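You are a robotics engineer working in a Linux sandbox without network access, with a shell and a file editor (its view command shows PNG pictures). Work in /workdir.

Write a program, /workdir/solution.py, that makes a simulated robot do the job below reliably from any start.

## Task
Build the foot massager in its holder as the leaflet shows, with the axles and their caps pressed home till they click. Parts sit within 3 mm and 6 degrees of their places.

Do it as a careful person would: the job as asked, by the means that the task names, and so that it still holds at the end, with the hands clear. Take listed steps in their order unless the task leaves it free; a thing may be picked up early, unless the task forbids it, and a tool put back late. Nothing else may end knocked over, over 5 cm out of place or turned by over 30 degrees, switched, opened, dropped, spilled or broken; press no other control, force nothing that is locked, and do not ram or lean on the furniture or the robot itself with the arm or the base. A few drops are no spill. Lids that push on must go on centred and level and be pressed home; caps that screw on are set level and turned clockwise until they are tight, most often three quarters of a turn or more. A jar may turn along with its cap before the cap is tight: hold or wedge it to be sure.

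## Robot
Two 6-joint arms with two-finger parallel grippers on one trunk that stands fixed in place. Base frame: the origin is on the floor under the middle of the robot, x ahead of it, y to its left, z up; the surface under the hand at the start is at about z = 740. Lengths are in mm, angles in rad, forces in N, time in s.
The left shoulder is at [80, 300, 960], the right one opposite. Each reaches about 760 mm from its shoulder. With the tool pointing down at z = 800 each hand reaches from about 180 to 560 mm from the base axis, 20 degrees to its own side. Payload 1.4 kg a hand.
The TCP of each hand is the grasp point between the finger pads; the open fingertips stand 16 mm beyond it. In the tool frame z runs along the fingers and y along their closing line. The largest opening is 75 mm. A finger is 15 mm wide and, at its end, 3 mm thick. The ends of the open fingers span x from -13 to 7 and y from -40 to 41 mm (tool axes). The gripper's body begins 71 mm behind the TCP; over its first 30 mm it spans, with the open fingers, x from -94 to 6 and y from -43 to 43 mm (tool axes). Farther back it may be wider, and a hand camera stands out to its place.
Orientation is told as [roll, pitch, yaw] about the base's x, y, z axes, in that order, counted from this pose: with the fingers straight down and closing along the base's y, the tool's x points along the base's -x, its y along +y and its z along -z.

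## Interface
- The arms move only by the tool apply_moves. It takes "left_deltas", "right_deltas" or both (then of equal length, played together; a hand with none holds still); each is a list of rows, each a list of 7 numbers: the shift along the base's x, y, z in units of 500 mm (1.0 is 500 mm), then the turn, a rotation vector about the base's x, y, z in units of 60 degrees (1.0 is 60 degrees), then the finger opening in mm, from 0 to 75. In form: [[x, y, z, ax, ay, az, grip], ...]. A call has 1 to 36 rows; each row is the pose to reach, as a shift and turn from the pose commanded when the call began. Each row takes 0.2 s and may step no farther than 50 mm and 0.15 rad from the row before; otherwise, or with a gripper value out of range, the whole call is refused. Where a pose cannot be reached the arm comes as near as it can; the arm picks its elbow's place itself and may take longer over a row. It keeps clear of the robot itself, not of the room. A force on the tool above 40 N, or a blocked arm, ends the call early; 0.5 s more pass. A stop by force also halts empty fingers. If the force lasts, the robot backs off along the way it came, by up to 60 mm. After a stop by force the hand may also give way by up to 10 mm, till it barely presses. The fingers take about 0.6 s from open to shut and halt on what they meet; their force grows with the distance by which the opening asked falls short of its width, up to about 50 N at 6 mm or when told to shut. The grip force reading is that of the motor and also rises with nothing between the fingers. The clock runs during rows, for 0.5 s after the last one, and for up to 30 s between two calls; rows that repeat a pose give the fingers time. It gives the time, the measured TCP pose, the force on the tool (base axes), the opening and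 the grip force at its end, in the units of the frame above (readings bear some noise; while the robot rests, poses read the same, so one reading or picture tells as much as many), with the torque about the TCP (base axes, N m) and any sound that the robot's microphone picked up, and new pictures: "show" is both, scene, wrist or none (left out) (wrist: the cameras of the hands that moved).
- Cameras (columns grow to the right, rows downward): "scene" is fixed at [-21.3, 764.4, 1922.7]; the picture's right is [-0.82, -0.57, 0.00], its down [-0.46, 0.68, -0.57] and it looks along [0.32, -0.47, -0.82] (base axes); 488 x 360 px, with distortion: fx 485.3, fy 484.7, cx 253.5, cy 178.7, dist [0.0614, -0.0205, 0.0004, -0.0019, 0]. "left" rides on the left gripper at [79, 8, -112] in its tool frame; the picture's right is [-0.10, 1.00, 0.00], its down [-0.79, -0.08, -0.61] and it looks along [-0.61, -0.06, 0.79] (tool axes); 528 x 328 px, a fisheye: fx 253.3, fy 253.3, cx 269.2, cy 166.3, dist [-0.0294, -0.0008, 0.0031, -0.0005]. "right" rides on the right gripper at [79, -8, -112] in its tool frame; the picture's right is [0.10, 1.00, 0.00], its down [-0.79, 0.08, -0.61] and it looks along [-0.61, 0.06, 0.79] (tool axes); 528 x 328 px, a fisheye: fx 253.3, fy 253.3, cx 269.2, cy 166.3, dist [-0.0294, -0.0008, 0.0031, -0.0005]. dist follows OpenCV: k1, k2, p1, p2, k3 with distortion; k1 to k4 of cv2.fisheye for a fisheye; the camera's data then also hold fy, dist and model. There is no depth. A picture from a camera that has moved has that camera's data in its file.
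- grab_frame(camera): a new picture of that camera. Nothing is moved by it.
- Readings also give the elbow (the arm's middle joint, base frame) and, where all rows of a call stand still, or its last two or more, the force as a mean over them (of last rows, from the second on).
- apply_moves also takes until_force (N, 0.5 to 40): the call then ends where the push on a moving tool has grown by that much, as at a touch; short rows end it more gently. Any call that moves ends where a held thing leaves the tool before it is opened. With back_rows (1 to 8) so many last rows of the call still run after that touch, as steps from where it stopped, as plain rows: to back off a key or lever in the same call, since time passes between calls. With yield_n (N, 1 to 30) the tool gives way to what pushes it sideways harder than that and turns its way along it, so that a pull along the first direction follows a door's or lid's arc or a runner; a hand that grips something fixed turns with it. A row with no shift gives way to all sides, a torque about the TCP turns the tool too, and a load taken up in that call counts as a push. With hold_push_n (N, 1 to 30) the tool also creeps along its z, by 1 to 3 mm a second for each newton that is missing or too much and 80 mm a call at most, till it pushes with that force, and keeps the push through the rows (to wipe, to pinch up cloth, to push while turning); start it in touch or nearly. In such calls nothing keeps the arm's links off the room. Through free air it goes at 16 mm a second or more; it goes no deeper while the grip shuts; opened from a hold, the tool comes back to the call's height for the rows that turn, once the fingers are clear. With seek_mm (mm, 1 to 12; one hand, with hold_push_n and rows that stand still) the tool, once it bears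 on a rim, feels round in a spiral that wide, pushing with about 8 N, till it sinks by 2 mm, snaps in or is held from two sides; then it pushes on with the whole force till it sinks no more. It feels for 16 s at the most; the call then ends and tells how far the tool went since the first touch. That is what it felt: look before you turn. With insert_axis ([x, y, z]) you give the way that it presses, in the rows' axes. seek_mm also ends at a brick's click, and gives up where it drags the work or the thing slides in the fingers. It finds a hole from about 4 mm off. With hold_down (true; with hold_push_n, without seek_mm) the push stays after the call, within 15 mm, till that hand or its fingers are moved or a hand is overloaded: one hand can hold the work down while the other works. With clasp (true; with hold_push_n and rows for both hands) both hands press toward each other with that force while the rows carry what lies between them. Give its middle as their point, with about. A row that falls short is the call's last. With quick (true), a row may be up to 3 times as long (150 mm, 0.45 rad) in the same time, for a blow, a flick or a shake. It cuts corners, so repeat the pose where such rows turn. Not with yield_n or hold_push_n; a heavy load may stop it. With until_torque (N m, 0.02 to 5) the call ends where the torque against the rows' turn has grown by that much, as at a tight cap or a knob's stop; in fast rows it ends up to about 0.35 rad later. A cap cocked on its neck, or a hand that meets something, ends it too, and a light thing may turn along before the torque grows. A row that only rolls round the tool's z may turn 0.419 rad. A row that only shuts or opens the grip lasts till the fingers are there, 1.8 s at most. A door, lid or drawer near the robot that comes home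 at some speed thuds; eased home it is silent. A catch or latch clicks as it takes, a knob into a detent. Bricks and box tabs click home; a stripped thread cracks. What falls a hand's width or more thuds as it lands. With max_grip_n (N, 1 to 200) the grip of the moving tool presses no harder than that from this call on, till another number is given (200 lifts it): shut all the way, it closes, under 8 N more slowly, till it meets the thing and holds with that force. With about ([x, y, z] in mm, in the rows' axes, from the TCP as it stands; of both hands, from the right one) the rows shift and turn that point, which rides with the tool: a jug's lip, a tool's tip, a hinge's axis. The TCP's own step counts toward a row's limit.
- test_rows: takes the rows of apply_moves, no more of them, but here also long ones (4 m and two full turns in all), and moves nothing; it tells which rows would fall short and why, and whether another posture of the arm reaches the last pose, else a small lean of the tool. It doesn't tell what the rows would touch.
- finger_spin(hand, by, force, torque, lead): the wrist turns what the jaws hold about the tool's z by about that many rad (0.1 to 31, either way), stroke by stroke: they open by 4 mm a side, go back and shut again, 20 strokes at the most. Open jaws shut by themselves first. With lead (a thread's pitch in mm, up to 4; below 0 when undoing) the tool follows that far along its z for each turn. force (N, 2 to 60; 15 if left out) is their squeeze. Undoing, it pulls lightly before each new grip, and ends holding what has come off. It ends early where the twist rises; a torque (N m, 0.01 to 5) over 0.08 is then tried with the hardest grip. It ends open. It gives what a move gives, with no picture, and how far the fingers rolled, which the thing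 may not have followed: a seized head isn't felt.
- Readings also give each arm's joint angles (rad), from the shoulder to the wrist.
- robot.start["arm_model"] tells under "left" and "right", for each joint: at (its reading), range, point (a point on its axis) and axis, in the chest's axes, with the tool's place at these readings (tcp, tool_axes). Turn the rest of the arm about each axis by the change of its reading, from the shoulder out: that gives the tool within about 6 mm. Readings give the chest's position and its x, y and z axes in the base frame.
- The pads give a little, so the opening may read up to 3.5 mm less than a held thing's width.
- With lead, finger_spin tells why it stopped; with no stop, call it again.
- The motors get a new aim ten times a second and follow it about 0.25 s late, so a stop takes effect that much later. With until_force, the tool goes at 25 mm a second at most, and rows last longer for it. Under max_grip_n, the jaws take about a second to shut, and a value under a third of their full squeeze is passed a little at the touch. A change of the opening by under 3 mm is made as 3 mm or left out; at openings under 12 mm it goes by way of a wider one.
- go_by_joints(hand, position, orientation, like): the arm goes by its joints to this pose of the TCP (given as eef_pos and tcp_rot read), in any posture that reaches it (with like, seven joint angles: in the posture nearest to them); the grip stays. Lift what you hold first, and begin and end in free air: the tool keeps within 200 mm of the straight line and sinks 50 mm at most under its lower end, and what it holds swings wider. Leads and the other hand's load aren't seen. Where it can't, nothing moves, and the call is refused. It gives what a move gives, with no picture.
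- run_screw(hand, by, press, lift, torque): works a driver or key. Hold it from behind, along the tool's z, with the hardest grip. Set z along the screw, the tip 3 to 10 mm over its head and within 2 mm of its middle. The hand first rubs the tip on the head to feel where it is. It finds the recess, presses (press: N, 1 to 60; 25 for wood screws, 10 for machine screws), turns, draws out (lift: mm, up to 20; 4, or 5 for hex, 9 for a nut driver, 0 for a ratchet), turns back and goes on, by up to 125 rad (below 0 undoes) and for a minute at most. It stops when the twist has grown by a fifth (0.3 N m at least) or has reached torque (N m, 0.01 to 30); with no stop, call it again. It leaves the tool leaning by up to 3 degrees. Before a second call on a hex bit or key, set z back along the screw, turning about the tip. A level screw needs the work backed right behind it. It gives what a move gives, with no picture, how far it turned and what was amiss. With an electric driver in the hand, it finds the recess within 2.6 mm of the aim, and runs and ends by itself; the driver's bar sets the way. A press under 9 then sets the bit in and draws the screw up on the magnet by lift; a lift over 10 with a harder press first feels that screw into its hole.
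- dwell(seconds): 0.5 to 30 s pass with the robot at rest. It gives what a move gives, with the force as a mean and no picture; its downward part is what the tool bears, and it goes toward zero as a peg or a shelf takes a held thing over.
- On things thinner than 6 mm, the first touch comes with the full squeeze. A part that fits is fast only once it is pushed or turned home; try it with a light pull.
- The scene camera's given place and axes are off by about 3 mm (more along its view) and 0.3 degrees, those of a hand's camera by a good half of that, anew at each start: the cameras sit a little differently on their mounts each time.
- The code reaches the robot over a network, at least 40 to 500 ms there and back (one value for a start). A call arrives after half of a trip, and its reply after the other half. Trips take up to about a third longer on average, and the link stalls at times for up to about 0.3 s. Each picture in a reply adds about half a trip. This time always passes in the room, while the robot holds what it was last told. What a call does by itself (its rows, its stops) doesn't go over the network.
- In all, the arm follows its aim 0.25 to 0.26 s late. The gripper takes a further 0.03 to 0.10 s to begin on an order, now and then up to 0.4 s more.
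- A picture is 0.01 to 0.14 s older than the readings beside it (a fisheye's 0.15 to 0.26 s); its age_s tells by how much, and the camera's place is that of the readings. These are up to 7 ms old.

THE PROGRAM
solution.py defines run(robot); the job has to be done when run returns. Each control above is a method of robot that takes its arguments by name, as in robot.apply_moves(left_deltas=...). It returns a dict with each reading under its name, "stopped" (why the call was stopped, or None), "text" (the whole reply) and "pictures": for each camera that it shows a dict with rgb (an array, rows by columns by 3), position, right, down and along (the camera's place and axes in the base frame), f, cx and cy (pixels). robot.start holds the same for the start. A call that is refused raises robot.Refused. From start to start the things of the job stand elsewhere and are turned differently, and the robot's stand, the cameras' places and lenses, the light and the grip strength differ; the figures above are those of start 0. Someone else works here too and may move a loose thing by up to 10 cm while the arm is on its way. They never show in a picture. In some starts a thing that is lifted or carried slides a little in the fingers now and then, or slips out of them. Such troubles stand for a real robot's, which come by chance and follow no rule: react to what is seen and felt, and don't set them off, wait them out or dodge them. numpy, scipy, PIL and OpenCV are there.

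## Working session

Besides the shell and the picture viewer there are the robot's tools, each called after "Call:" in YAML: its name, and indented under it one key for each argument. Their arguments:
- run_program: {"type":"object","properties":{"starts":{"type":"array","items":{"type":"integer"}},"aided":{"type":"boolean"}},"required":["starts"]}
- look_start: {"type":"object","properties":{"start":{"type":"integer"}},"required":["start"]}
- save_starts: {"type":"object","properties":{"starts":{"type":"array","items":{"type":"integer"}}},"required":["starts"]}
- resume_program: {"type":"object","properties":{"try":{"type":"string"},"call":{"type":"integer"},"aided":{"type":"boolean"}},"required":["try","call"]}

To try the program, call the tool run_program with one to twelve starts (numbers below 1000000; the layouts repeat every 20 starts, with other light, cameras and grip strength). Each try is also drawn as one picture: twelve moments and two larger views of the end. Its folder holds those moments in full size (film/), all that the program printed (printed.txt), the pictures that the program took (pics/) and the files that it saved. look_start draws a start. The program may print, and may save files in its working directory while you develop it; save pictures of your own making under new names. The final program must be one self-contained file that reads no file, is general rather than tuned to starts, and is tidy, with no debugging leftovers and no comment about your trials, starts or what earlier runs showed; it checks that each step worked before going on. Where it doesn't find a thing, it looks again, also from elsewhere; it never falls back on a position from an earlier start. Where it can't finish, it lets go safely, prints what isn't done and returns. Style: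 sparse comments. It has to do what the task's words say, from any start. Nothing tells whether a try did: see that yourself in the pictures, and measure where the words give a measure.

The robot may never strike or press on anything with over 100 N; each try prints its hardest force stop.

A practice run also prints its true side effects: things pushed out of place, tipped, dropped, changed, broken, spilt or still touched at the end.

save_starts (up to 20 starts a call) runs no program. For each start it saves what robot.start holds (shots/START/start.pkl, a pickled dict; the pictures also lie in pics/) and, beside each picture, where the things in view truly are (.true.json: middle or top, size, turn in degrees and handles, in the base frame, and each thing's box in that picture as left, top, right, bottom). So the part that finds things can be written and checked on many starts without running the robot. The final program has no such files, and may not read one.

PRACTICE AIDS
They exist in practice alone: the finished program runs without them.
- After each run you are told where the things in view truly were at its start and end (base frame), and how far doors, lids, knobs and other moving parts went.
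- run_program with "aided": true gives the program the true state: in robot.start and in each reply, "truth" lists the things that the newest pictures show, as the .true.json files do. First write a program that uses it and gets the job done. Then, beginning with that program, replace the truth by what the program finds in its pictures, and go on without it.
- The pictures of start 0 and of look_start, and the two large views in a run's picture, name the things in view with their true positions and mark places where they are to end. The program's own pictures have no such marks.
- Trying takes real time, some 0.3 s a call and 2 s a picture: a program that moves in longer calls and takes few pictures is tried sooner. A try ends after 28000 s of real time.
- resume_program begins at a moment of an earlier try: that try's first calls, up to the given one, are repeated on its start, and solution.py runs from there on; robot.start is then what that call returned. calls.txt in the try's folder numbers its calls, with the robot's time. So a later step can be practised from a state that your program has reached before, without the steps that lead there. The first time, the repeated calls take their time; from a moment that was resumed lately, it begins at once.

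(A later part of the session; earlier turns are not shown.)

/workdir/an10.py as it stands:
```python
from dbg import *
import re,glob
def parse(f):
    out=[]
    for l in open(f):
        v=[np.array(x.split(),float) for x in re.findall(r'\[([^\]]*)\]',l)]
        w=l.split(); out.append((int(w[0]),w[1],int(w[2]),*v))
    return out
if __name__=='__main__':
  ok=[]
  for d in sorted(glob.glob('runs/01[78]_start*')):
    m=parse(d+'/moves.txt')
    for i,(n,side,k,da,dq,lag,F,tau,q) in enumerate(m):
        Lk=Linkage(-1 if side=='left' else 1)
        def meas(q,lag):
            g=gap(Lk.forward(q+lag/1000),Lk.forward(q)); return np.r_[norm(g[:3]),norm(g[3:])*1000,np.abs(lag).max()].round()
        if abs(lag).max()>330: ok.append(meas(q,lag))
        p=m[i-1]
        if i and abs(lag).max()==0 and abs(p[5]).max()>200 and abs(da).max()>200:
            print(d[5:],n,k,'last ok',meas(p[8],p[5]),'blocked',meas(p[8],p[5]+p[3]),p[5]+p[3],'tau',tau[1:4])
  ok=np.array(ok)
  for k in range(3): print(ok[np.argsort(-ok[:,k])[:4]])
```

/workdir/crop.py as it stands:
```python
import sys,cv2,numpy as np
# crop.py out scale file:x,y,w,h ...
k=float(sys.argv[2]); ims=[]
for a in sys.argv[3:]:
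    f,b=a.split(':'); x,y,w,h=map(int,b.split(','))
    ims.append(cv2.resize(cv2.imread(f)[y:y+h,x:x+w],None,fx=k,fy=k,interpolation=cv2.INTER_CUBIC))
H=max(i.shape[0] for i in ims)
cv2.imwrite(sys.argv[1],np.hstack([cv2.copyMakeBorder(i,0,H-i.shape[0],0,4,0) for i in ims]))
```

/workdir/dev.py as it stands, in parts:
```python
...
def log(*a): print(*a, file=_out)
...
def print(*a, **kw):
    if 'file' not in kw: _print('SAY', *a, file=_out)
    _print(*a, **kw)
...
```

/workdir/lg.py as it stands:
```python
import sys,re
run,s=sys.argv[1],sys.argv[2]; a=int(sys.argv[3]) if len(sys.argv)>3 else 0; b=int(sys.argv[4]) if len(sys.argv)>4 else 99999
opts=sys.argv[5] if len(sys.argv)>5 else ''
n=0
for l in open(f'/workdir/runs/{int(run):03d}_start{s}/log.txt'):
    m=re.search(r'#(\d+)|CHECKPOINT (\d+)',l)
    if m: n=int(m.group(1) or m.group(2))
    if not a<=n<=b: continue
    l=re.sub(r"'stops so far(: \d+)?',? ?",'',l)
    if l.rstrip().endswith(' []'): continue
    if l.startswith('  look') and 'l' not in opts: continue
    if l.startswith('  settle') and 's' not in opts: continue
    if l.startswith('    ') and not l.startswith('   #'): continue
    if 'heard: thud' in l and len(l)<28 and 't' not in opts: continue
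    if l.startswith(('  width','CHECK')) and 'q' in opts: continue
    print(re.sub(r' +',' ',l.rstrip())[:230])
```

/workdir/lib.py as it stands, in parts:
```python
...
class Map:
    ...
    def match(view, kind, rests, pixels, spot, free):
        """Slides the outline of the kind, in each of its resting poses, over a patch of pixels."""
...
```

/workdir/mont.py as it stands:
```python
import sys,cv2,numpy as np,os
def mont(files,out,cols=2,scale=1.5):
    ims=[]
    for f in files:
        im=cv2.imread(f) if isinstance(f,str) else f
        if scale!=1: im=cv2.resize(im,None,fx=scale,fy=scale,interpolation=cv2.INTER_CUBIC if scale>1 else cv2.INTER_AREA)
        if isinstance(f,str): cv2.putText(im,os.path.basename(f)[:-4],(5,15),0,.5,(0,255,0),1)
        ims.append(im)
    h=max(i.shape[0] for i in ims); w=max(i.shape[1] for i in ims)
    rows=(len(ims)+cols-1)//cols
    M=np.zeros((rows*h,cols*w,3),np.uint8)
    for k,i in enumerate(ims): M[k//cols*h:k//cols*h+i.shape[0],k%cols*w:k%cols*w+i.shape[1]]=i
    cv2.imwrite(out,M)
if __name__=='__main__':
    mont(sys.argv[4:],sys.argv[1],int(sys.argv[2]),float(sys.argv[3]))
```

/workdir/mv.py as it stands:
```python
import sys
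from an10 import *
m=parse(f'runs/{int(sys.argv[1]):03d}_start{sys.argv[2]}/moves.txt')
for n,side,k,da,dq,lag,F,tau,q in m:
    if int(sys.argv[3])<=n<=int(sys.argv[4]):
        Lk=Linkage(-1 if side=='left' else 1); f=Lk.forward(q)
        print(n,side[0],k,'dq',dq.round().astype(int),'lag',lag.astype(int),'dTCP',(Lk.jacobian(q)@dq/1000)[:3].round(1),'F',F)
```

```bash
cd /workdir && ls runs/025_start20/o{806,820,837,850,859,872,904,921,925,929,93}*.jpg 2>/dev/null | tr '\n' ' '; python3 mont.py v/a.png 2 0.8 runs/025_start20/o806_left.jpg runs/025_start20/o806_right.jpg runs/025_start20/o904_left.jpg runs/025_start20/o904_right.jpg
```

```text
runs/025_start20/o806_left.jpg runs/025_start20/o806_right.jpg runs/025_start20/o820_left.jpg runs/025_start20/o820_right.jpg runs/025_start20/o837_left.jpg runs/025_start20/o837_right.jpg runs/025_start20/o859_left.jpg runs/025_start20/o859_right.jpg runs/025_start20/o904_left.jpg runs/025_start20/o904_right.jpg runs/025_start20/o921_left.jpg runs/025_start20/o921_right.jpg runs/025_start20/o925_left.jpg runs/025_start20/o925_right.jpg runs/025_start20/o930_left.jpg runs/025_start20/o930_right.jpg runs/025_start20/o934_left.jpg runs/025_start20/o934_right.jpg runs/025_start20/o937_left.jpg runs/025_start20/o937_right.jpg 
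```

View /workdir/v/a.png

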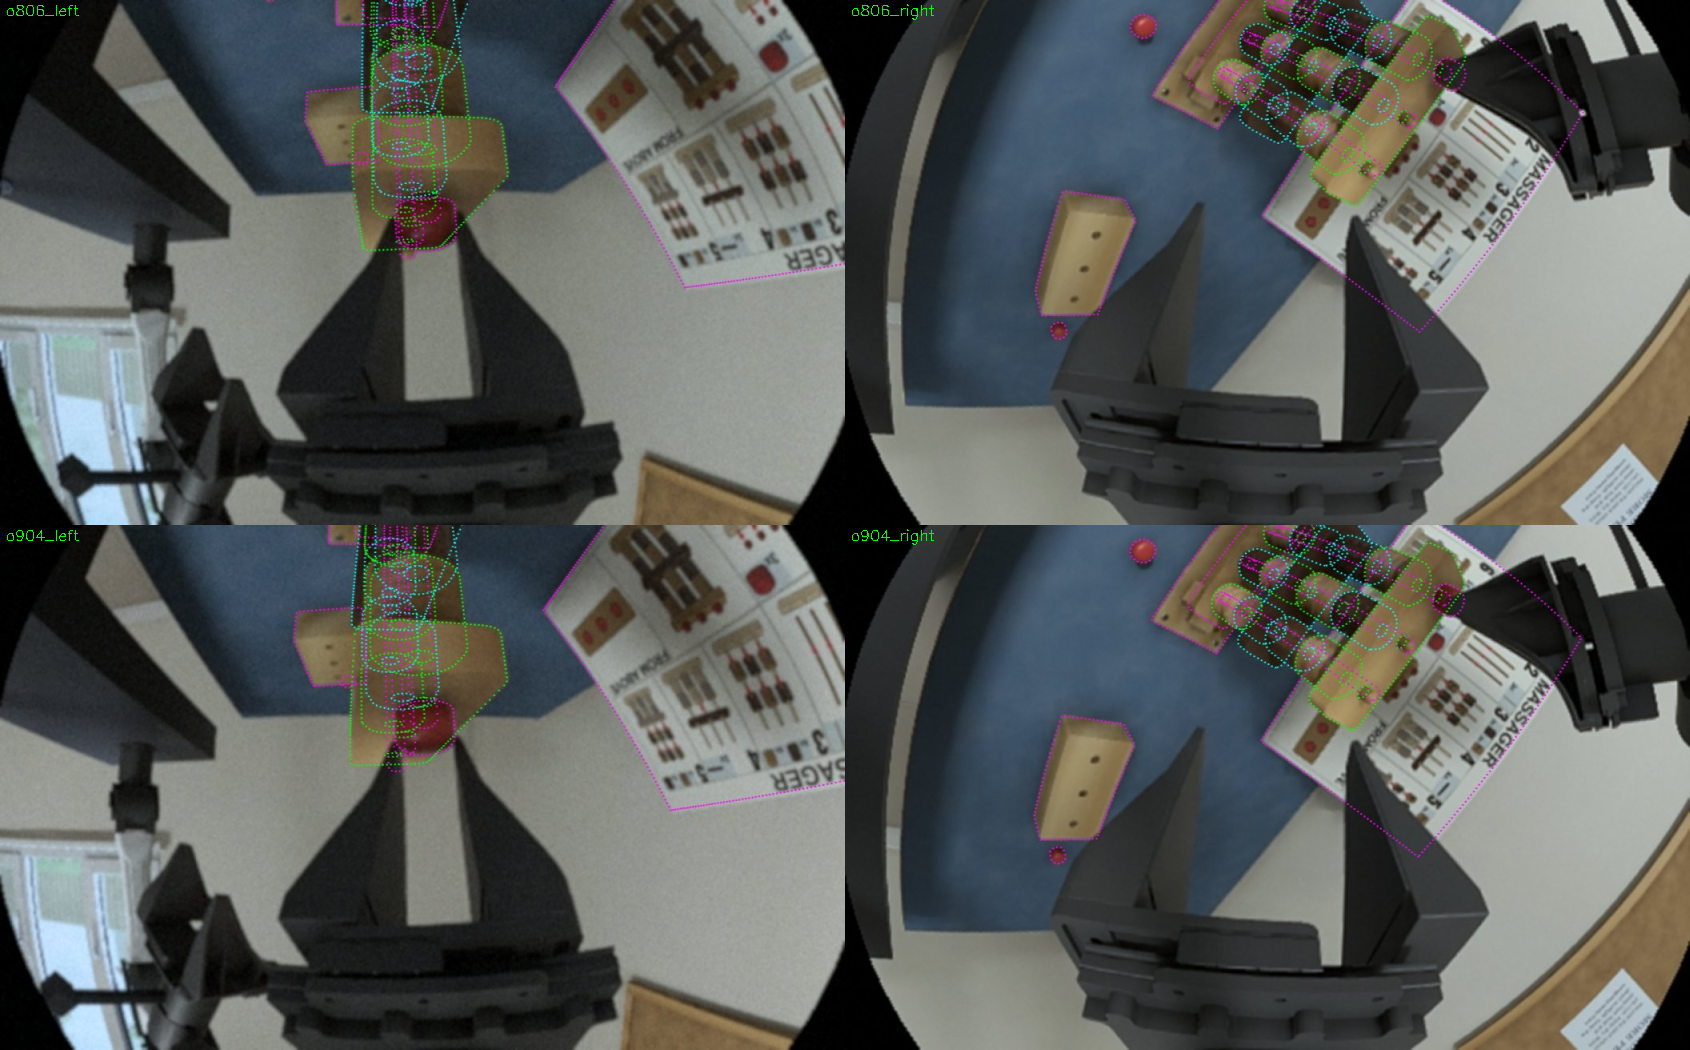

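```bash
cd /workdir && cat > snaps.py <<'EOF'
import sys,re,glob
from an10 import *
for d in sorted(sum([glob.glob('runs/%03d_start*'%int(r)) for r in sys.argv[1:]],[])):
    try: m={r[0]:r for r in parse(d+'/moves.txt')}
    except Exception as e: continue
    out=[];snap=None
    for l in open(d+'/log.txt'):
        g=re.match(r"\s+#(\d+) .*snap",l)
        if g: snap=int(g.group(1))
        g=re.match(r"\s+pressed #(\d+) (\w+)",l)
        if g:
            n=int(g.group(1)); k=snap if g.group(2)=='True' else n-1
            if k in m: out.append('%s%s:%.0f'%('' if g.group(2)=='True' else 'x',m[k][1][0],m[k][6][2])+('(%.0f)'%m[k-1][6][2] if k-1 in m else ''))
    print(d,' '.join(out[:16]))
EOF
python3 snaps.py 18 25; python3 lg.py 25 29 596 716 ls | grep -E "load|dipped|pressed|SAY|width" | sed -E 's/ moved.*sup [0-9]+//' | cut -c1-120; python3 mv.py 25 29 637 650 | cut -c1-150
```

```text
runs/018_start1 l:18(18) r:22(20) r:18(16) xl:36(31)
runs/018_start2 l:20(17) r:21(18) r:16(15) xr:37(32) xr:35(33) xr:35(31)
runs/018_start4 
runs/018_start5 r:16(14) r:19(19)
runs/018_start6 r:18(16) r:18(15) r:20(16)
runs/018_start7 
runs/025_start20 l:19(16) l:18(16) l:22(18) xl:25(23) xl:25(23) xl:26(24) xl:26(23)
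runs/025_start26 r:20(18) r:19(17) r:20(18)
runs/025_start27 r:20(18) r:20(17) r:18(15) l:13(10) l:11(9) r:12(8)
runs/025_start29 l:19(16) r:24(20) r:20(17) xr:22(20)
 look #597 right load [ 8.7 -0.4 18.6] [-36.7 0.3 -43.6] 0.59 0.4s
 dipped #600 [ 0.8 0.1 -2.5] F [-3.4 -2.1 1.6]
 look #602 right load [ 8.7 -0.4 18.6] [-36.7 0.3 -43.6] 0.43 0.4s
 look #605 right load [10.6 -0.4 20.1] [-36.7 0.3 -43.6] 0.52 0.4s
 look #607 right load [10.3 -0.4 20.9] [-38. -0.1 -42.5] 0.56 0.4s
 look #611 right load [ 9.8 -0.3 21.4] [-44.9 -0.1 -35.1] 0.71 0.4s
 look #627 right load [ 9.7 -0.2 21.6] [-45.3 -0.4 -34.7] 0.65 0.4s
 look #635 right load [ 9.6 -0.2 21.8] [-45.6 -0.1 -34.2] 0.62 0.4s
 dipped #637 [ 0.4 0.4 -3.6] F [-1.6 -1.5 0.7]
 look #639 right load [ 9.5 -0.2 22. ] [-45.6 0.2 -34.2] 0.62 0.4s
 pressed #649 False [26] [-0.5 -0.7 -6.1] 1.3 F [ 0.5 -0.6 1.9]
 look #652 right load [11.6 -0.3 23.2] [-45.6 0.5 -34.2] 0.50 0.4s
 look #654 right load [10.5 -0.2 24. ] [-41.8 0.7 -38.8] 0.61 0.4s
 look #658 right load [11.4 -0.4 22.3] [-40.9 1.1 -39.7] 0.60 0.4s
 look #665 right load [11.3 -0.4 22.4] [-40.6 1.4 -39.9] 0.60 0.4s
 dipped #666 [-0.1 0.3 -2.3] F [-2.1 -1.4 1. ]
 look #668 right load [11.3 -0.4 22.4] [-40.7 1.4 -39.9] 0.42 0.3s
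 look #671 right load [11.4 -0.5 21.6] [-40.3 1.6 -40.2] 0.50 0.4s
 look #673 right load [ 8.7 -0.5 22.3] [-28.2 2.7 -49.5] 0.73 0.4s
 look #677 right load [ 8.8 -0.6 21.9] [-27.9 3.5 -49.6] 0.52 0.4s
 dipped #680 [ 1.6 2.6 -2.6] F [-2.2 -2.1 1.2]
 look #682 right load [ 8.9 -0.6 21.7] [-27.9 3.7 -49.6] 0.28 0.4s
 look #685 right load [10.9 -0.7 23.1] [-28.6 3.7 -49.2] 0.46 0.4s
 look #687 right load [12.3 -0.9 24.2] [-31.4 3.4 -47.4] 0.55 0.4s
 look #691 right load [12.2 -0.9 24.2] [-33.3 3.4 -46.1] 0.48 0.4s
 look #699 right load [12.3 -0.9 24.1] [-34.2 3.4 -45.5] 0.67 0.4s
 look #705 right load [12.3 -0.9 24.1] [-34.7 3.5 -45.1] 0.59 0.4s
 dipped #706 [ 1.2 2.6 -4.7] F [-2.1 -1.2 0.3]
 look #708 right load [12.3 -0.9 24. ] [-34.9 3.4 -45. ] 0.29 0.4s
SAY Trying again: the cap has slipped out.
637 r 7 dq [ 1 25  0  0  0  0] lag [-1 28  1  0  0  0] dTCP [  0.5   0.8 -11.6] F [-1.6 -1.5  0.7]
640 r 1 dq [ 1  4  0  1 -1 -1] lag [-1 23  0  0  0  1] dTCP [-0.4  0.4 -2.2] F [-1.7 -0.7  0.6]
641 r 1 dq [0 0 1 0 0 0] lag [-2 24  0  0  0  2] dTCP [-0.1  0.  -0. ] F [-0.3 -0.5  1. ]
642 r 6 dq [ 0  0  1  5  4 -2] lag [  0  47  39 110  24   1] dTCP [-0.2 -1.3 -1.4] F [1.7 1.2 8.4]
643 r 3 dq [ 2  2  0  5  1 -2] lag [ -1  63  54 149  33   3] dTCP [-1.1  0.  -1.4] F [-0.5  0.9  9.7]
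644 r 3 dq [-1  1  1  6  2 -2] lag [  0  80  68 186  43   5] dTCP [-0.3 -1.3 -1.5] F [ 0.6 -0.7 13.1]
645 r 3 dq [0 1 0 2 0 0] lag [  0  97  83 228  53   4] dTCP [ 0.1 -0.3 -0.8] F [ 0.6  0.1 15.6]
646 r 3 dq [ 2  0  7  2  2 -2] lag [ -2 115  91 269  61   6] dTCP [-1.9 -0.8 -3. ] F [-0.3 -0.2 18.1]
647 r 3 dq [0 7 0 1 0 0] lag [ -2 125 106 312  72   6] dTCP [-0.2  0.1 -3.4] F [ 0.8  0.5 20.2]
648 r 3 dq [ 0  5  0  4  2 -1] lag [ -2 138 121 351  81   7] dTCP [-0.4 -0.6 -3.2] F [ 0.6  0.5 22.4]
649 r 12 dq [ -4 -17  -7 -24 -10   8] lag [ 3  9  3 12  5 -4] dTCP [ 4.2  3.2 15. ] F [ 0.5 -0.6  1.9]
650 r 6 dq [ -5 -22 -23  36 -10  16] lag [ -9 -31 -20  17 -18  13] dTCP [-2.6 -2.2 14.4] F [-0.7  0.2 -3.6]
```

```bash
cd /workdir && grep -E "heard" runs/025_start20/log.txt | grep -v thud | cut -c1-80; python3 lg.py 25 20 200 640 qt | cut -c1-130 | head -70
```

```text
   #67 ['heard: snap']
   #102 ['heard: snap']
   #139 ['heard: snap']
   #1009 ['heard: snap']
 dipped #213 [ 0.8 -0.3 -17.2] F [-3.1 0.7 -1. ]
 #215 ['heard: thud']
 seated [-0.4 -0.1 -0.2] [-0.2 0. 57. ] 1.0 0.0
 seated [ 0.1 -0. 0.2] [-0.1 -0. 57. ] 0.97 0.0
 seated [-0.1 -0.1 -0. ] [-0. -0. 57.] 0.87 0.0
PLAN #221 the knobbed roller at 42 mm over hole 3 left [558. 261. 740.] [ 0.53 -0.21 -0.82]
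 dipped #241 [ 1. -0.5 -14.8] F [-2.5 1.2 -0.7]
 #243 ['heard: thud']
PLAN #245 the ribbed roller at 42 mm over hole 2 left [543. 362. 740.] [ 0.57 0.07 -0.82]
 dipped #264 [ -0.6 0.7 -15.4] F [-2.1 0.6 -0.1]
 #266 ['heard: thud']
PLAN #268 the knobbed roller at 42 mm over hole 1 left [ 243. -191. 740.] [-0.46 -0.45 -0.77]
 dipped #288 [-5.2 -6. -0.6] F [-3.7 2.2 3.6]
 dipped #301 [-5.8 -6.7 -1.2] F [-3.5 2.2 3.1]
 dipped #310 [ -0.1 0.6 -14.7] F [-2.3 0.8 -0.4]
 #312 ['heard: thud']
 #313 ['heard: thud, thud']
 seated [0. 0. 0.] [ 0. 0. 57.] 0.0 0.2
 seated [0.3 1.1 1.3] [-0. 0.3 57. ] 0.55 0.0
 seated [-0.5 -0.6 0.2] [ 0.1 -0.2 57. ] 0.6 0.0
PLAN #318 the middle rail at 84 mm over hole 2 right [312. 169. 740.] [ 0.19 0.68 -0.71]
 dipped #354 [ 1.3 -1.1 -0.9] F [-3.4 -1.9 4. ]
 dipped #367 [ 1.6 -1.2 -0.5] F [-4.6 -2.6 3.6]
 dipped #381 [ 2.3 -2.1 -0.1] F [-6.7 -3.8 2.7]
 dipped #408 [-0. -0.4 -0.5] F [-4.4 -2.7 3. ]
 dipped #428 [ 0.7 -0.6 -0. ] F [-5.6 -2.9 3.3]
 dipped #452 [ 4.2 -2.3 0.8] F [-5.4 -4.1 2.8]
SAY Trying again: the middle rail at 84 mm over hole 2 does not go on.
 dipped #473 [ 2.3 -2. -0.2] F [-5.9 -3.3 2.6]
 dipped #483 [ 1.5 -0.9 -0.2] F [-6.7 -3.7 3.2]
 dipped #497 [ 3.3 -0.8 -0.2] F [-7.4 -3.9 2.2]
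 dipped #512 [ 3. -0.1 0.4] F [-6.3 -4.1 2. ]
 dipped #542 [ 2.6 -0.3 0.2] F [-6.7 -4. 1.7]
 dipped #559 [ 4.5 1.6 -0.7] F [-1.4 -1.7 2.9]
SAY Trying again: the middle rail at 84 mm over hole 2 does not go on.
 dipped #582 [ -0.4 0.1 -16.2] F [-0.4 -0.3 0.2]
 seated [ 0.3 0.2 -0.3] [-1.3 -0.1 57. ] 0.68 0.0
PLAN #590 the knobbed roller at 98 mm over hole 3 left [539. -29. 740.] [ 0.75 0.14 -0.64]
 dipped #611 [ 0.8 -0.4 -16.6] F [-1.3 0.6 -0.1]
PLAN #615 the ribbed roller at 98 mm over hole 2 left [474. 339. 740.] [ 0.4 -0.59 -0.71]
 dipped #635 [ 0.9 -0.5 -15.4] F [-1.9 0.5 0.2]
PLAN #639 the knobbed roller at 98 mm over hole 1 right [468. -56. 740.] [-0.08 0.7 -0.71]
```

```bash
cd /workdir && python3 lg.py 25 20 268 318 ls | cut -c1-170 | head -50; ls runs/025_start20/o{2[789],3[01]}?_*.jpg | xargs -n1 basename | tr '\n' ' '
```

```text
 look #268 scene moved [-0. 0. 0.] 0.00deg sup 99999969988005090990349 0.4s
PLAN #268 the knobbed roller at 42 mm over hole 1 left [ 243. -191. 740.] [-0.46 -0.45 -0.77]
 look #271 left moved [-1.3 -0.3 0.1] 0.11deg sup 7909 0.1s
 look #273 left moved [-1.1 -0.7 0.2] 0.14deg sup 3709 0.1s
 settle #274 1 1 calls [ 3.1 0.3 2.1 -0.2 -0.4 -0.2] -> [-1.2 0.4 -0.5 0.2 -0.1 0. ]
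 look #276 left moved [-0.6 -0.5 0.2] 0.04deg sup 3809 load [14.4 -2.5 25.4] [-36.7 1.2 -43.6] 0.35 0.1s
 width 36.3 in hand [14.42 -2.46 25.4 ] [-0.64 0.02 -0.77] 0.35
 look #282 left moved [-0.2 -0.7 0.2] 0.05deg sup 99989989399 load [14.7 -2.2 25.6] [-36.5 1.1 -43.7] 0.85 0.4s
 look #282 right moved [-0.2 -0.4 -0.1] 0.10deg sup 9999899399085086997399 0.5s
 look #286 left moved [-0.4 -0.1 0.2] 0.09deg sup 999999659499 load [14.7 -2.2 25.4] [-36.7 1.1 -43.6] 0.64 0.4s
 look #286 right moved [-0.1 -0.1 0.1] 0.02deg sup 9999999399065085998499 0.4s
 settle #287 1 1 calls [ 1.1 0.5 0.2 -0.4 0.4 -0. ] -> [ 0.4 -0.5 0.1 -0.1 0.1 -0.7]
 dipped #288 [-5.2 -6. -0.6] F [-3.7 2.2 3.6]
 look #291 left moved [-0.7 -0.4 -0.1] 0.06deg sup 999099669399 load [15. -2.1 25. ] [-37. 0.8 -43.4] 0.62 0.4s
 look #291 right moved [ 0.1 -0.3 -0. ] 0.05deg sup 9999099398066086997399 0.5s
 look #295 left moved [-0.3 -0.5 0.1] 0.03deg sup 999099669399 load [14.9 -2. 25.1] [-36.7 0.8 -43.6] 0.65 0.4s
 look #295 right moved [ 0.1 -0.2 0.1] 0.05deg sup 9999099299065086997399 0.4s
 settle #298 3 3 calls [ 2. 0.6 -0.3 0.2 0.3 -0. ] -> [ 0.1 -0.1 0.7 0. 0. -0.8]
 look #300 left moved [-0.3 -0.4 0. ] 0.03deg sup 999099569499 load [14.9 -2. 25.2] [-36.8 0.8 -43.5] 0.55 0.4s
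 look #300 right moved [ 0.1 -0.2 0.1] 0.04deg sup 9999099299056096997499 0.4s
 settle #300 0 0 calls [ 0.3 0.4 0.7 -0. 0.1 -0. ] -> [ 0.3 0.4 0.7 -0. 0.1 -0. ]
 dipped #301 [-5.8 -6.7 -1.2] F [-3.5 2.2 3.1]
 look #304 left moved [-0.3 -0.1 -0. ] 0.08deg sup 999099859399 load [15.1 -2. 24.9] [-37.3 0.9 -43.1] 0.81 0.4s
 look #304 right moved [ 0.1 -0.2 0.1] 0.04deg sup 9999099398086095996399 0.4s
 look #308 left moved [-0.3 -0.6 -0. ] 0.08deg sup 99909969399 load [15. -2. 25.] [-37.2 0.9 -43.1] 0.70 0.5s
 look #308 right moved [ 0.1 -0.1 0.2] 0.04deg sup 8999099399066095997399 0.5s
 settle #309 1 1 calls [ 1.6 1. -1.4 0.3 -0. -0. ] -> [ 0.3 -0.3 0.1 -0.1 0.3 0.3]
 dipped #310 [ -0.1 0.6 -14.7] F [-2.3 0.8 -0.4]
 #313 ['heard: thud, thud']
 look #317 left moved [ 0.6 -0.6 0.2] 0.04deg sup 096900870906907985109 0.3s
 seated [0. 0. 0.] [ 0. 0. 57.] 0.0 0.2
 seated [0.3 1.1 1.3] [-0. 0.3 57. ] 0.55 0.0
 seated [-0.5 -0.6 0.2] [ 0.1 -0.2 57. ] 0.6 0.0
CHECKPOINT 317 clock 606.6 wall 642 cpu 54
 look #318 scene moved [-0. -0. 0.] 0.01deg sup 99999060980005090940300 0.3s
PLAN #318 the middle rail at 84 mm over hole 2 right [312. 169. 740.] [ 0.19 0.68 -0.71]
o271_left.jpg o273_left.jpg o276_left.jpg o282_left.jpg o282_right.jpg o286_left.jpg o286_right.jpg o291_left.jpg o291_right.jpg o295_left.jpg o295_right.jpg o300_left.jpg o300_right.jpg o304_left.jpg o304_right.jpg o308_left.jpg o308_right.jpg o317_left.jpg o318_scene.jpg 
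```

```bash
cd /workdir && d=runs/025_start20; python3 crop.py v/a.png 1.0 $d/o273_left.jpg:330,100,460,420 $d/o276_left.jpg:330,100,460,420 $d/o286_left.jpg:330,100,460,420 $d/o308_left.jpg:330,100,460,420; python3 mont.py v/b.png 2 0.87 $d/o308_right.jpg $d/o317_left.jpg; python3 -c "
import cv2,numpy as np
a=cv2.imread('v/a.png');b=cv2.imread('v/b.png');w=min(a.shape[1],b.shape[1]);cv2.imwrite('v/a.png',np.vstack([a[:,:w],b[:,:w]]))"
```

```text
(no output)
```

View /workdir/v/a.png

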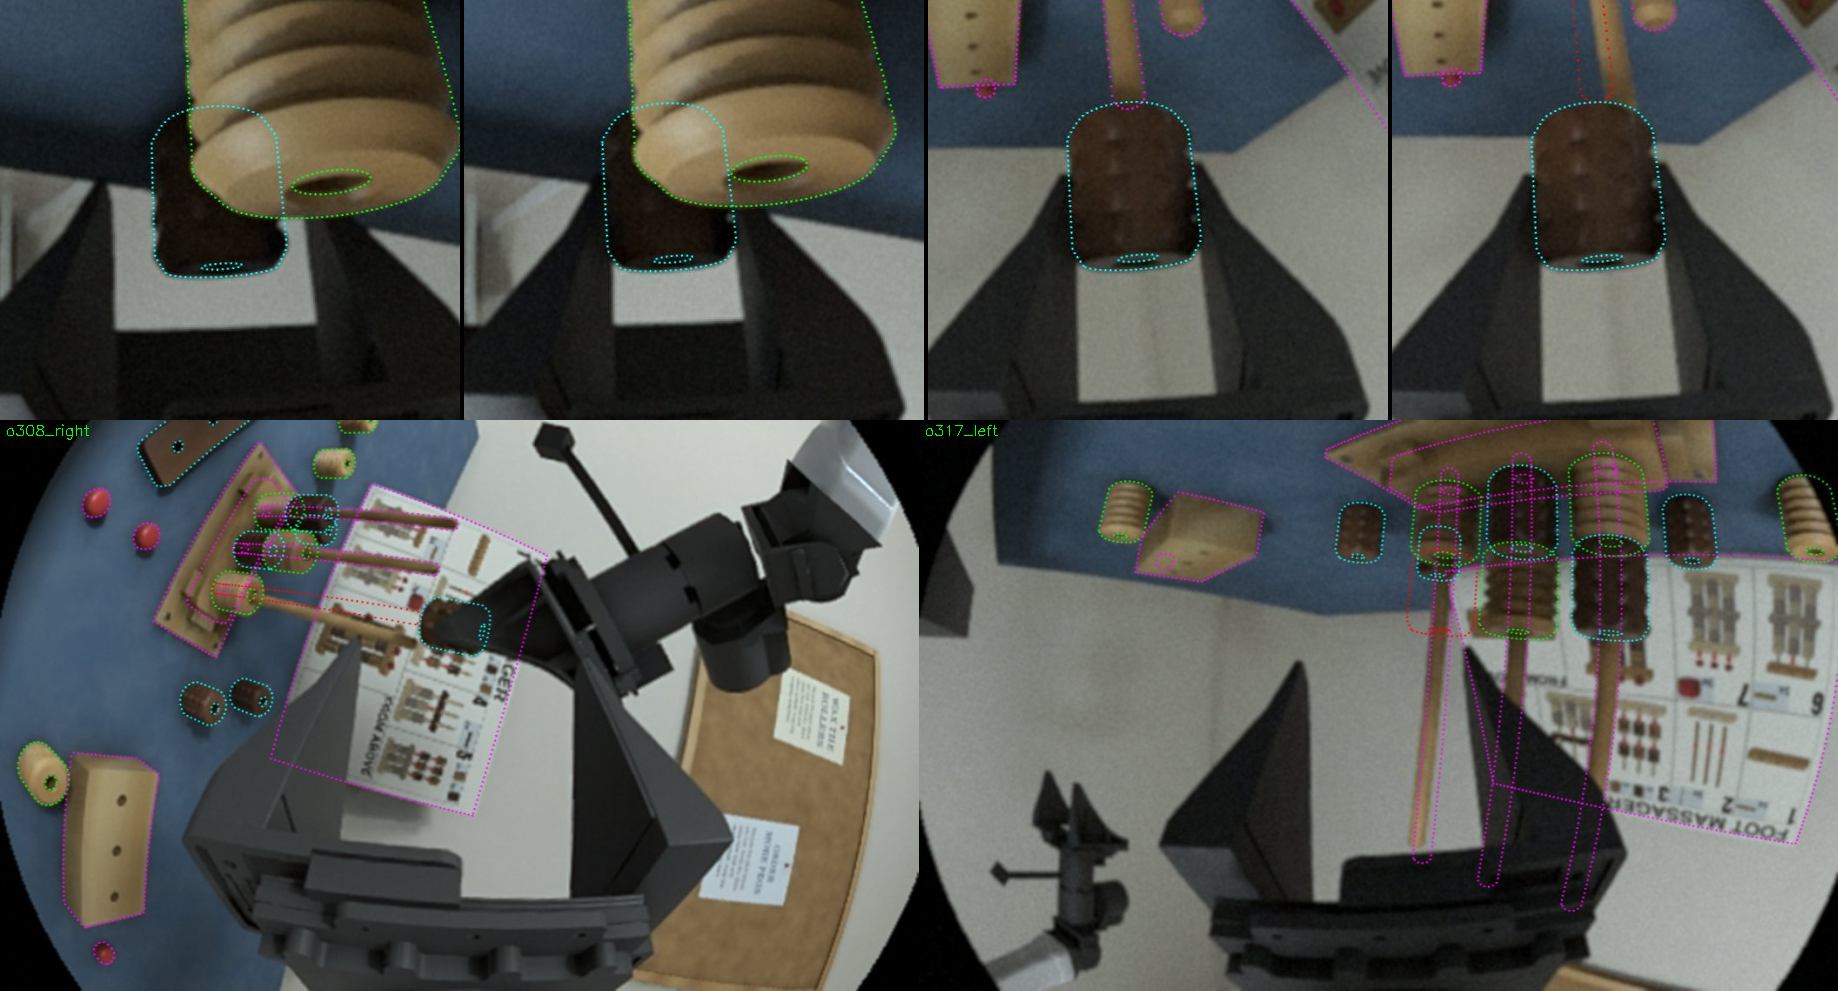

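```bash
cd /workdir && python3 mv.py 25 20 283 313 | cut -c1-150; python3 mv.py 25 26 268 276 | cut -c1-150; grep -h dipped runs/025_start2[0679]/log.txt | sed 's/[][]/ /g' | awk '$5>-7 && $5<5 && ($3*$3+$4*$4)>9' | head -20
```

```text
283 l 3 dq [  -3  -54  152 -121   -2  -12] lag [-10 -34  18 -29  -3 -14] dTCP [ -6.8   5.  -19.7] F [ 4.9 -4.   2.8]
284 l 1 dq [  2  -4   9 -10   0   2] lag [-2  4 -9 10  0 -2] dTCP [-0.6 -0.8 -0.7] F [-0.7  0.6 -0.5]
287 l 5 dq [-3  0  0 -2  0 10] lag [-1  0  0 -2  0  0] dTCP [0.6 0.6 0.1] F [-0.8  0.1 -0.7]
288 l 8 dq [  2  28   1 -35  -5   0] lag [-2 48 -1 35  5  0] dTCP [ 6.5 -5.  -8.2] F [-3.7  2.2  3.6]
289 l 7 dq [ -4  -2 -54  94  -2  -8] lag [-10 -31 -21  20  -1 -17] dTCP [-7.2  5.3 10.3] F [-0.2 -1.8 -3.4]
292 l 3 dq [ -4 -29  54 -59  -9   1] lag [-10 -29  14 -27 -20   0] dTCP [-0.2  0.3 -0.7] F [ 3.9 -2.7  2.2]
293 l 1 dq [ 2  1  1 -2  0  0] lag [-2 -1 -1  2  0  0] dTCP [-0.2 -0.9 -0.8] F [-0.1  0.2 -0.7]
296 l 5 dq [ 0  7 -3  0  9  9] lag [ 0 -2 -3  0  0 -3] dTCP [ 1.3  0.5 -2.1] F [-0.2  0.5 -0.8]
297 l 5 dq [0 0 0 0 0 2] lag [ 0  0 -4  0  0  2] dTCP [-0.1 -0.1  0. ] F [-1.5  0.7 -1.6]
298 l 5 dq [ 0  0 -4  0  0  0] lag [0 0 0 0 0 0] dTCP [ 0.5 -0.4  1.2] F [ 1.2  0.7 -0.5]
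301 l 8 dq [ -1  29   0 -33  -9   0] lag [ 1 46  0 33  9  0] dTCP [ 6.7 -4.5 -8.3] F [-3.5  2.2  3.1]
302 l 7 dq [ -5  -8 -47  96   5 -16] lag [ -8 -30 -25  19  17 -12] dTCP [-7.8  7.7  9.6] F [-0.1 -1.5 -3.3]
305 l 3 dq [ -1 -35  59 -69 -13  12] lag [ -9 -29  17 -31 -18  15] dTCP [-1.2 -1.7  1.1] F [ 4.8 -2.3  2. ]
306 l 1 dq [ 2  0  2 -5  0  0] lag [-2  0 -2  5  0  0] dTCP [ 0.3 -0.8 -0.2] F [0.8 0.  0.7]
309 l 5 dq [  0   3   0   0   4 -12] lag [0 0 0 0 2 0] dTCP [ 1.   0.7 -1.6] F [-1.  -0.4 -1.1]
310 l 8 dq [ 0 52  2 -2  0  0] lag [ 0 24 -2  2  0  0] dTCP [  1.5  -0.8 -22.2] F [-2.3  0.8 -0.4]
311 l 7 dq [ -4 -15 100 -94  -7   2] lag [ -9 -33  19 -44 -17  -1] dTCP [ -4.1   2.4 -18.9] F [ 4.2 -2.3  1.2]
312 l 1 dq [  0  -7   9 -28   0   0] lag [ -9 -26  10 -16 -17  -1] dTCP [ 3.3 -1.6  2.9] F [ 4.6 -2.5  1.7]
313 l 6 dq [  -2    0 -204  216    0   -2] lag [ -6  23 -28  30   2   1] dTCP [-5.   3.4 50.2] F [-6.5  1.1 -3.9]
270 r 5 dq [  0   0   0  -3  -5 -14] lag [ 0  0  1 -3  2  3] dTCP [ 0.1  0.6 -0.2] F [ 0.9 -0.2  0.4]
271 r 5 dq [0 0 0 0 1 9] lag [0 0 0 0 2 2] dTCP [ 0.3 -0.1  0.1] F [-0.1 -0.1 -0.6]
272 r 9 dq [  0  34 -18  -8  21   1] lag [  0  48  18   8 -21  -1] dTCP [ 6.2  0.6 -4.9] F [-4.3 -2.3  6.1]
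273 r 6 dq [ -6   0 -46  81 -24  27] lag [ -7  -1 -30  36 -22  16] dTCP [-4.8 -1.3  6.9] F [-1.7 -2.1 -2.9]
  dipped #288  -5.2 -6.  -0.6  F  -3.7  2.2  3.6 
  dipped #301  -5.8 -6.7 -1.2  F  -3.5  2.2  3.1 
  dipped #381   2.3 -2.1 -0.1  F  -6.7 -3.8  2.7 
  dipped #452   4.2 -2.3  0.8  F  -5.4 -4.1  2.8 
  dipped #473   2.3 -2.  -0.2  F  -5.9 -3.3  2.6 
  dipped #497   3.3 -0.8 -0.2  F  -7.4 -3.9  2.2 
  dipped #512   3.  -0.1  0.4  F  -6.3 -4.1  2.  
  dipped #559   4.5  1.6 -0.7  F  -1.4 -1.7  2.9 
  dipped #663   3.9 -3.  -0.   F  -4.8 -4.1  3.9 
  dipped #272  -0.5 -5.9  3.   F  -4.3 -2.3  6.1 
  dipped #344   -3.2 -12.8   1.2  F  -2.6 -1.7  5.4 
  dipped #356   3.1 -4.3 -3.8  F  -3.9 -1.8  5.2 
  dipped #371  -4.  -6.5  2.1  F  -2.8 -2.8  5.3 
  dipped #1058   3.6 -1.9  2.   F  -6.9 -5.6 -0.2 
  dipped #146   2.7  3.3 -2.8  F  -3.6  0.5  3.  
  dipped #680   1.6  2.6 -2.6  F  -2.2 -2.1  1.2 
```

```bash
cd /workdir && python3 lg.py 25 26 240 847 q | cut -c1-170 | awk '!/Trying again: the ribbed/' | head -80
```

```text
 seated [ 0. -0. 0.] [-0.2 -0.1 57. ] 0.95 0.0
 seated [-0.1 0.1 0.4] [-0. -0.3 57. ] 0.94 0.0
 seated [-0. 0.1 0.3] [-0.1 -0.1 57. ] 0.95 0.0
PLAN #242 the ribbed roller at 0 mm over hole 3 right [ 449. -618. 740.] [ 0.77 -0.03 -0.64]
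 dipped #272 [-0.5 -5.9 3. ] F [-4.3 -2.3 6.1]
 dipped #344 [ -3.2 -12.8 1.2] F [-2.6 -1.7 5.4]
 dipped #356 [ 3.1 -4.3 -3.8] F [-3.9 -1.8 5.2]
 dipped #371 [-4. -6.5 2.1] F [-2.8 -2.8 5.3]
 dipped #389 [-0.7 0.7 -8.9] F [-1.6 -1.4 3.4]
PLAN #393 the knobbed roller at 0 mm over hole 2 right [ 348. -594. 740.] [ 0.76 -0.08 -0.64]
 dipped #412 [ -0.4 -0.6 -15.4] F [-0.8 0.6 1.2]
PLAN #416 the ribbed roller at 0 mm over hole 1 right [618. -22. 740.] [ 0.75 0.13 -0.64]
PLAN #421 the ribbed roller at 0 mm over hole 1 right [617. -21. 740.] [ 0.75 0.13 -0.64]
 MAP #427 +axl[ 528. -575.] -axl[ 534. -576.]
PLAN #427 the ribbed roller at 0 mm over hole 1 right [ 385. -277. 740.] [ 0.64 -0.07 -0.77]
 dipped #446 [ 0. -0.1 -15.3] F [-1. 0.5 0.4]
 seated [ 0.4 -0.1 1. ] [ 0.2 0. 57. ] 0.58 0.0
 seated [-0.3 -0.2 0.7] [-0.2 -0. 57. ] 0.64 0.0
 seated [-0.3 -0. 0.5] [-0.1 -0.1 57. ] 0.73 0.0
PLAN #454 the knobbed roller at 42 mm over hole 3 right [ 481. -422. 740.] [ 0.69 0.34 -0.64]
 dipped #473 [ 0.8 -0.2 -15.3] F [-1.4 -0.1 1. ]
PLAN #477 the ribbed roller at 42 mm over hole 2 right [617. -21. 740.] [ 0.76 0.13 -0.64]
PLAN #483 the ribbed roller at 42 mm over hole 2 right [618. -20. 740.] [ 0.75 0.14 -0.64]
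PLAN #489 the ribbed roller at 42 mm over hole 2 right [ 302. -218. 740.] [ 0.25 0.52 -0.82]
 dipped #510 [ -0. 0. -16.1] F [-2.2 0.4 0.9]
PLAN #514 the knobbed roller at 42 mm over hole 1 right [ 354. -133. 740.] [-0.02 0.77 -0.64]
 dipped #534 [ 0.2 0.6 -15.8] F [-1.1 0.2 1.1]
 seated [0.3 0. 0.3] [ 0. 0. 57.] 0.53 0.0
 seated [-0.3 0.1 0.4] [ 0.2 0.1 57. ] 0.49 0.0
 seated [-0.2 0.4 0.3] [ 0.1 -0.1 57. ] 0.76 0.0
PLAN #542 the middle rail at 84 mm over hole 2 right [ 633. -291. 740.] [ 0.29 0.57 -0.77]
RELAY pass False
MEET [295. 14. 927.] [-0.03 0.94 -0.33] [294. 118. 978.] [ 0.01 -0.8 -0.6 ]
SAY Trying again: the middle rail is not where it was.
RELAY pass False
MEET [309. -71. 956.] [-0.1 0.81 -0.57] [297. 42. 977.] [ 0.11 -0.93 -0.35]
 dipped #618 [ -0. 0.6 -19. ] F [-2.8 0.4 -0.1]
 seated [0.1 0.1 0.1] [ 0. 0.1 57. ] 0.84 0.0
PLAN #626 the knobbed roller at 98 mm over hole 3 right [ 379. -354. 740.] [ 0.25 -0.72 -0.64]
 dipped #651 [ -0. -0.3 -16.6] F [-1.5 -0.6 0. ]
PLAN #655 the ribbed roller at 98 mm over hole 2 right [617. -22. 740.] [ 0.75 0.17 -0.64]
 dipped #680 [ -0.1 0.2 -15.4] F [-0.7 -0.6 0.9]
PLAN #684 the knobbed roller at 98 mm over hole 1 right [523. -93. 740.] [ 0.74 -0.22 -0.64]
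 dipped #704 [ -0.5 0.5 -16.5] F [-1. 0. 1.3]
 seated [-0. -0. 0.6] [ 0.2 -0. 57. ] 0.55 0.0
 seated [-0.6 -0.3 0.8] [ 0.1 -0. 57. ] 0.51 0.0
 seated [0.1 0. 0.4] [ 0.2 -0.2 57. ] 0.69 0.0
PLAN #712 the ribbed roller at 140 mm over hole 3 right [570. 77. 740.] [ 0.6 0.47 -0.64]
 dipped #731 [ 0.4 -0.5 -15.4] F [-1. -0.8 1.5]
PLAN #735 the knobbed roller at 140 mm over hole 2 right [ 581. -463. 740.] [ 0.12 -0.63 -0.77]
SAY Trying again: the right arm has no free way.
PLAN #738 the knobbed roller at 140 mm over hole 2 right [ 581. -463. 740.] [ 0.12 -0.63 -0.77]
SAY Trying again: the right arm has no free way.
PLAN #739 the knobbed roller at 140 mm over hole 2 right [ 581. -463. 740.] [ 0.5 0.27 -0.82]
 dipped #768 [ -0.1 0.2 -15.5] F [-1.9 0.9 1.2]
PLAN #772 the ribbed roller at 140 mm over hole 1 right [524. 192. 740.] [ 0.71 0.41 -0.57]
PLAN #778 the ribbed roller at 140 mm over hole 1 right [523. 193. 740.] [ 0.71 0.41 -0.57]
PLAN #783 the ribbed roller at 140 mm over hole 1 right [523. 193. 740.] [ 0.71 0.41 -0.57]
PLAN #788 the ribbed roller at 140 mm over hole 1 right [522. 193. 740.] [ 0.71 0.41 -0.57]
PLAN #792 the ribbed roller at 140 mm over hole 1 right [523. 193. 740.] [ 0.71 0.41 -0.57]
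PLAN #798 the ribbed roller at 140 mm over hole 1 right [523. 193. 740.] [ 0.71 0.41 -0.57]
PLAN #803 the ribbed roller at 140 mm over hole 1 right [522. 193. 740.] [ 0.71 0.41 -0.57]
PLAN #809 the ribbed roller at 140 mm over hole 1 right [522. 193. 740.] [ 0.71 0.41 -0.57]
PLAN #815 the ribbed roller at 140 mm over hole 1 right [522. 193. 740.] [ 0.71 0.41 -0.57]
PLAN #820 the ribbed roller at 140 mm over hole 1 right [523. 193. 740.] [ 0.71 0.41 -0.57]
PLAN #825 the ribbed roller at 140 mm over hole 1 right [522. 194. 740.] [ 0.82 0.27 -0.5 ]
PLAN #830 the ribbed roller at 140 mm over hole 1 right [523. 192. 740.] [ 0.75 0.44 -0.5 ]
PLAN #836 the ribbed roller at 140 mm over hole 1 right [523. 193. 740.] [ 0.77 0.27 -0.57]
PLAN #842 the ribbed roller at 140 mm over hole 1 right [523. 193. 740.] [ 0.44 0.63 -0.64]
Traceback (most recent call last):
 File "solution.py", line 1942, in run
 File "solution.py", line 1796, in build
 File "solution.py", line 1763, in mount
<run_path>.Trouble: the ribbed roller at 140 mm over hole 1 could not be fitted

SAY FAILED the ribbed roller at 140 mm over hole 1 could not be fitted
END wall 1613 cpu 131
```

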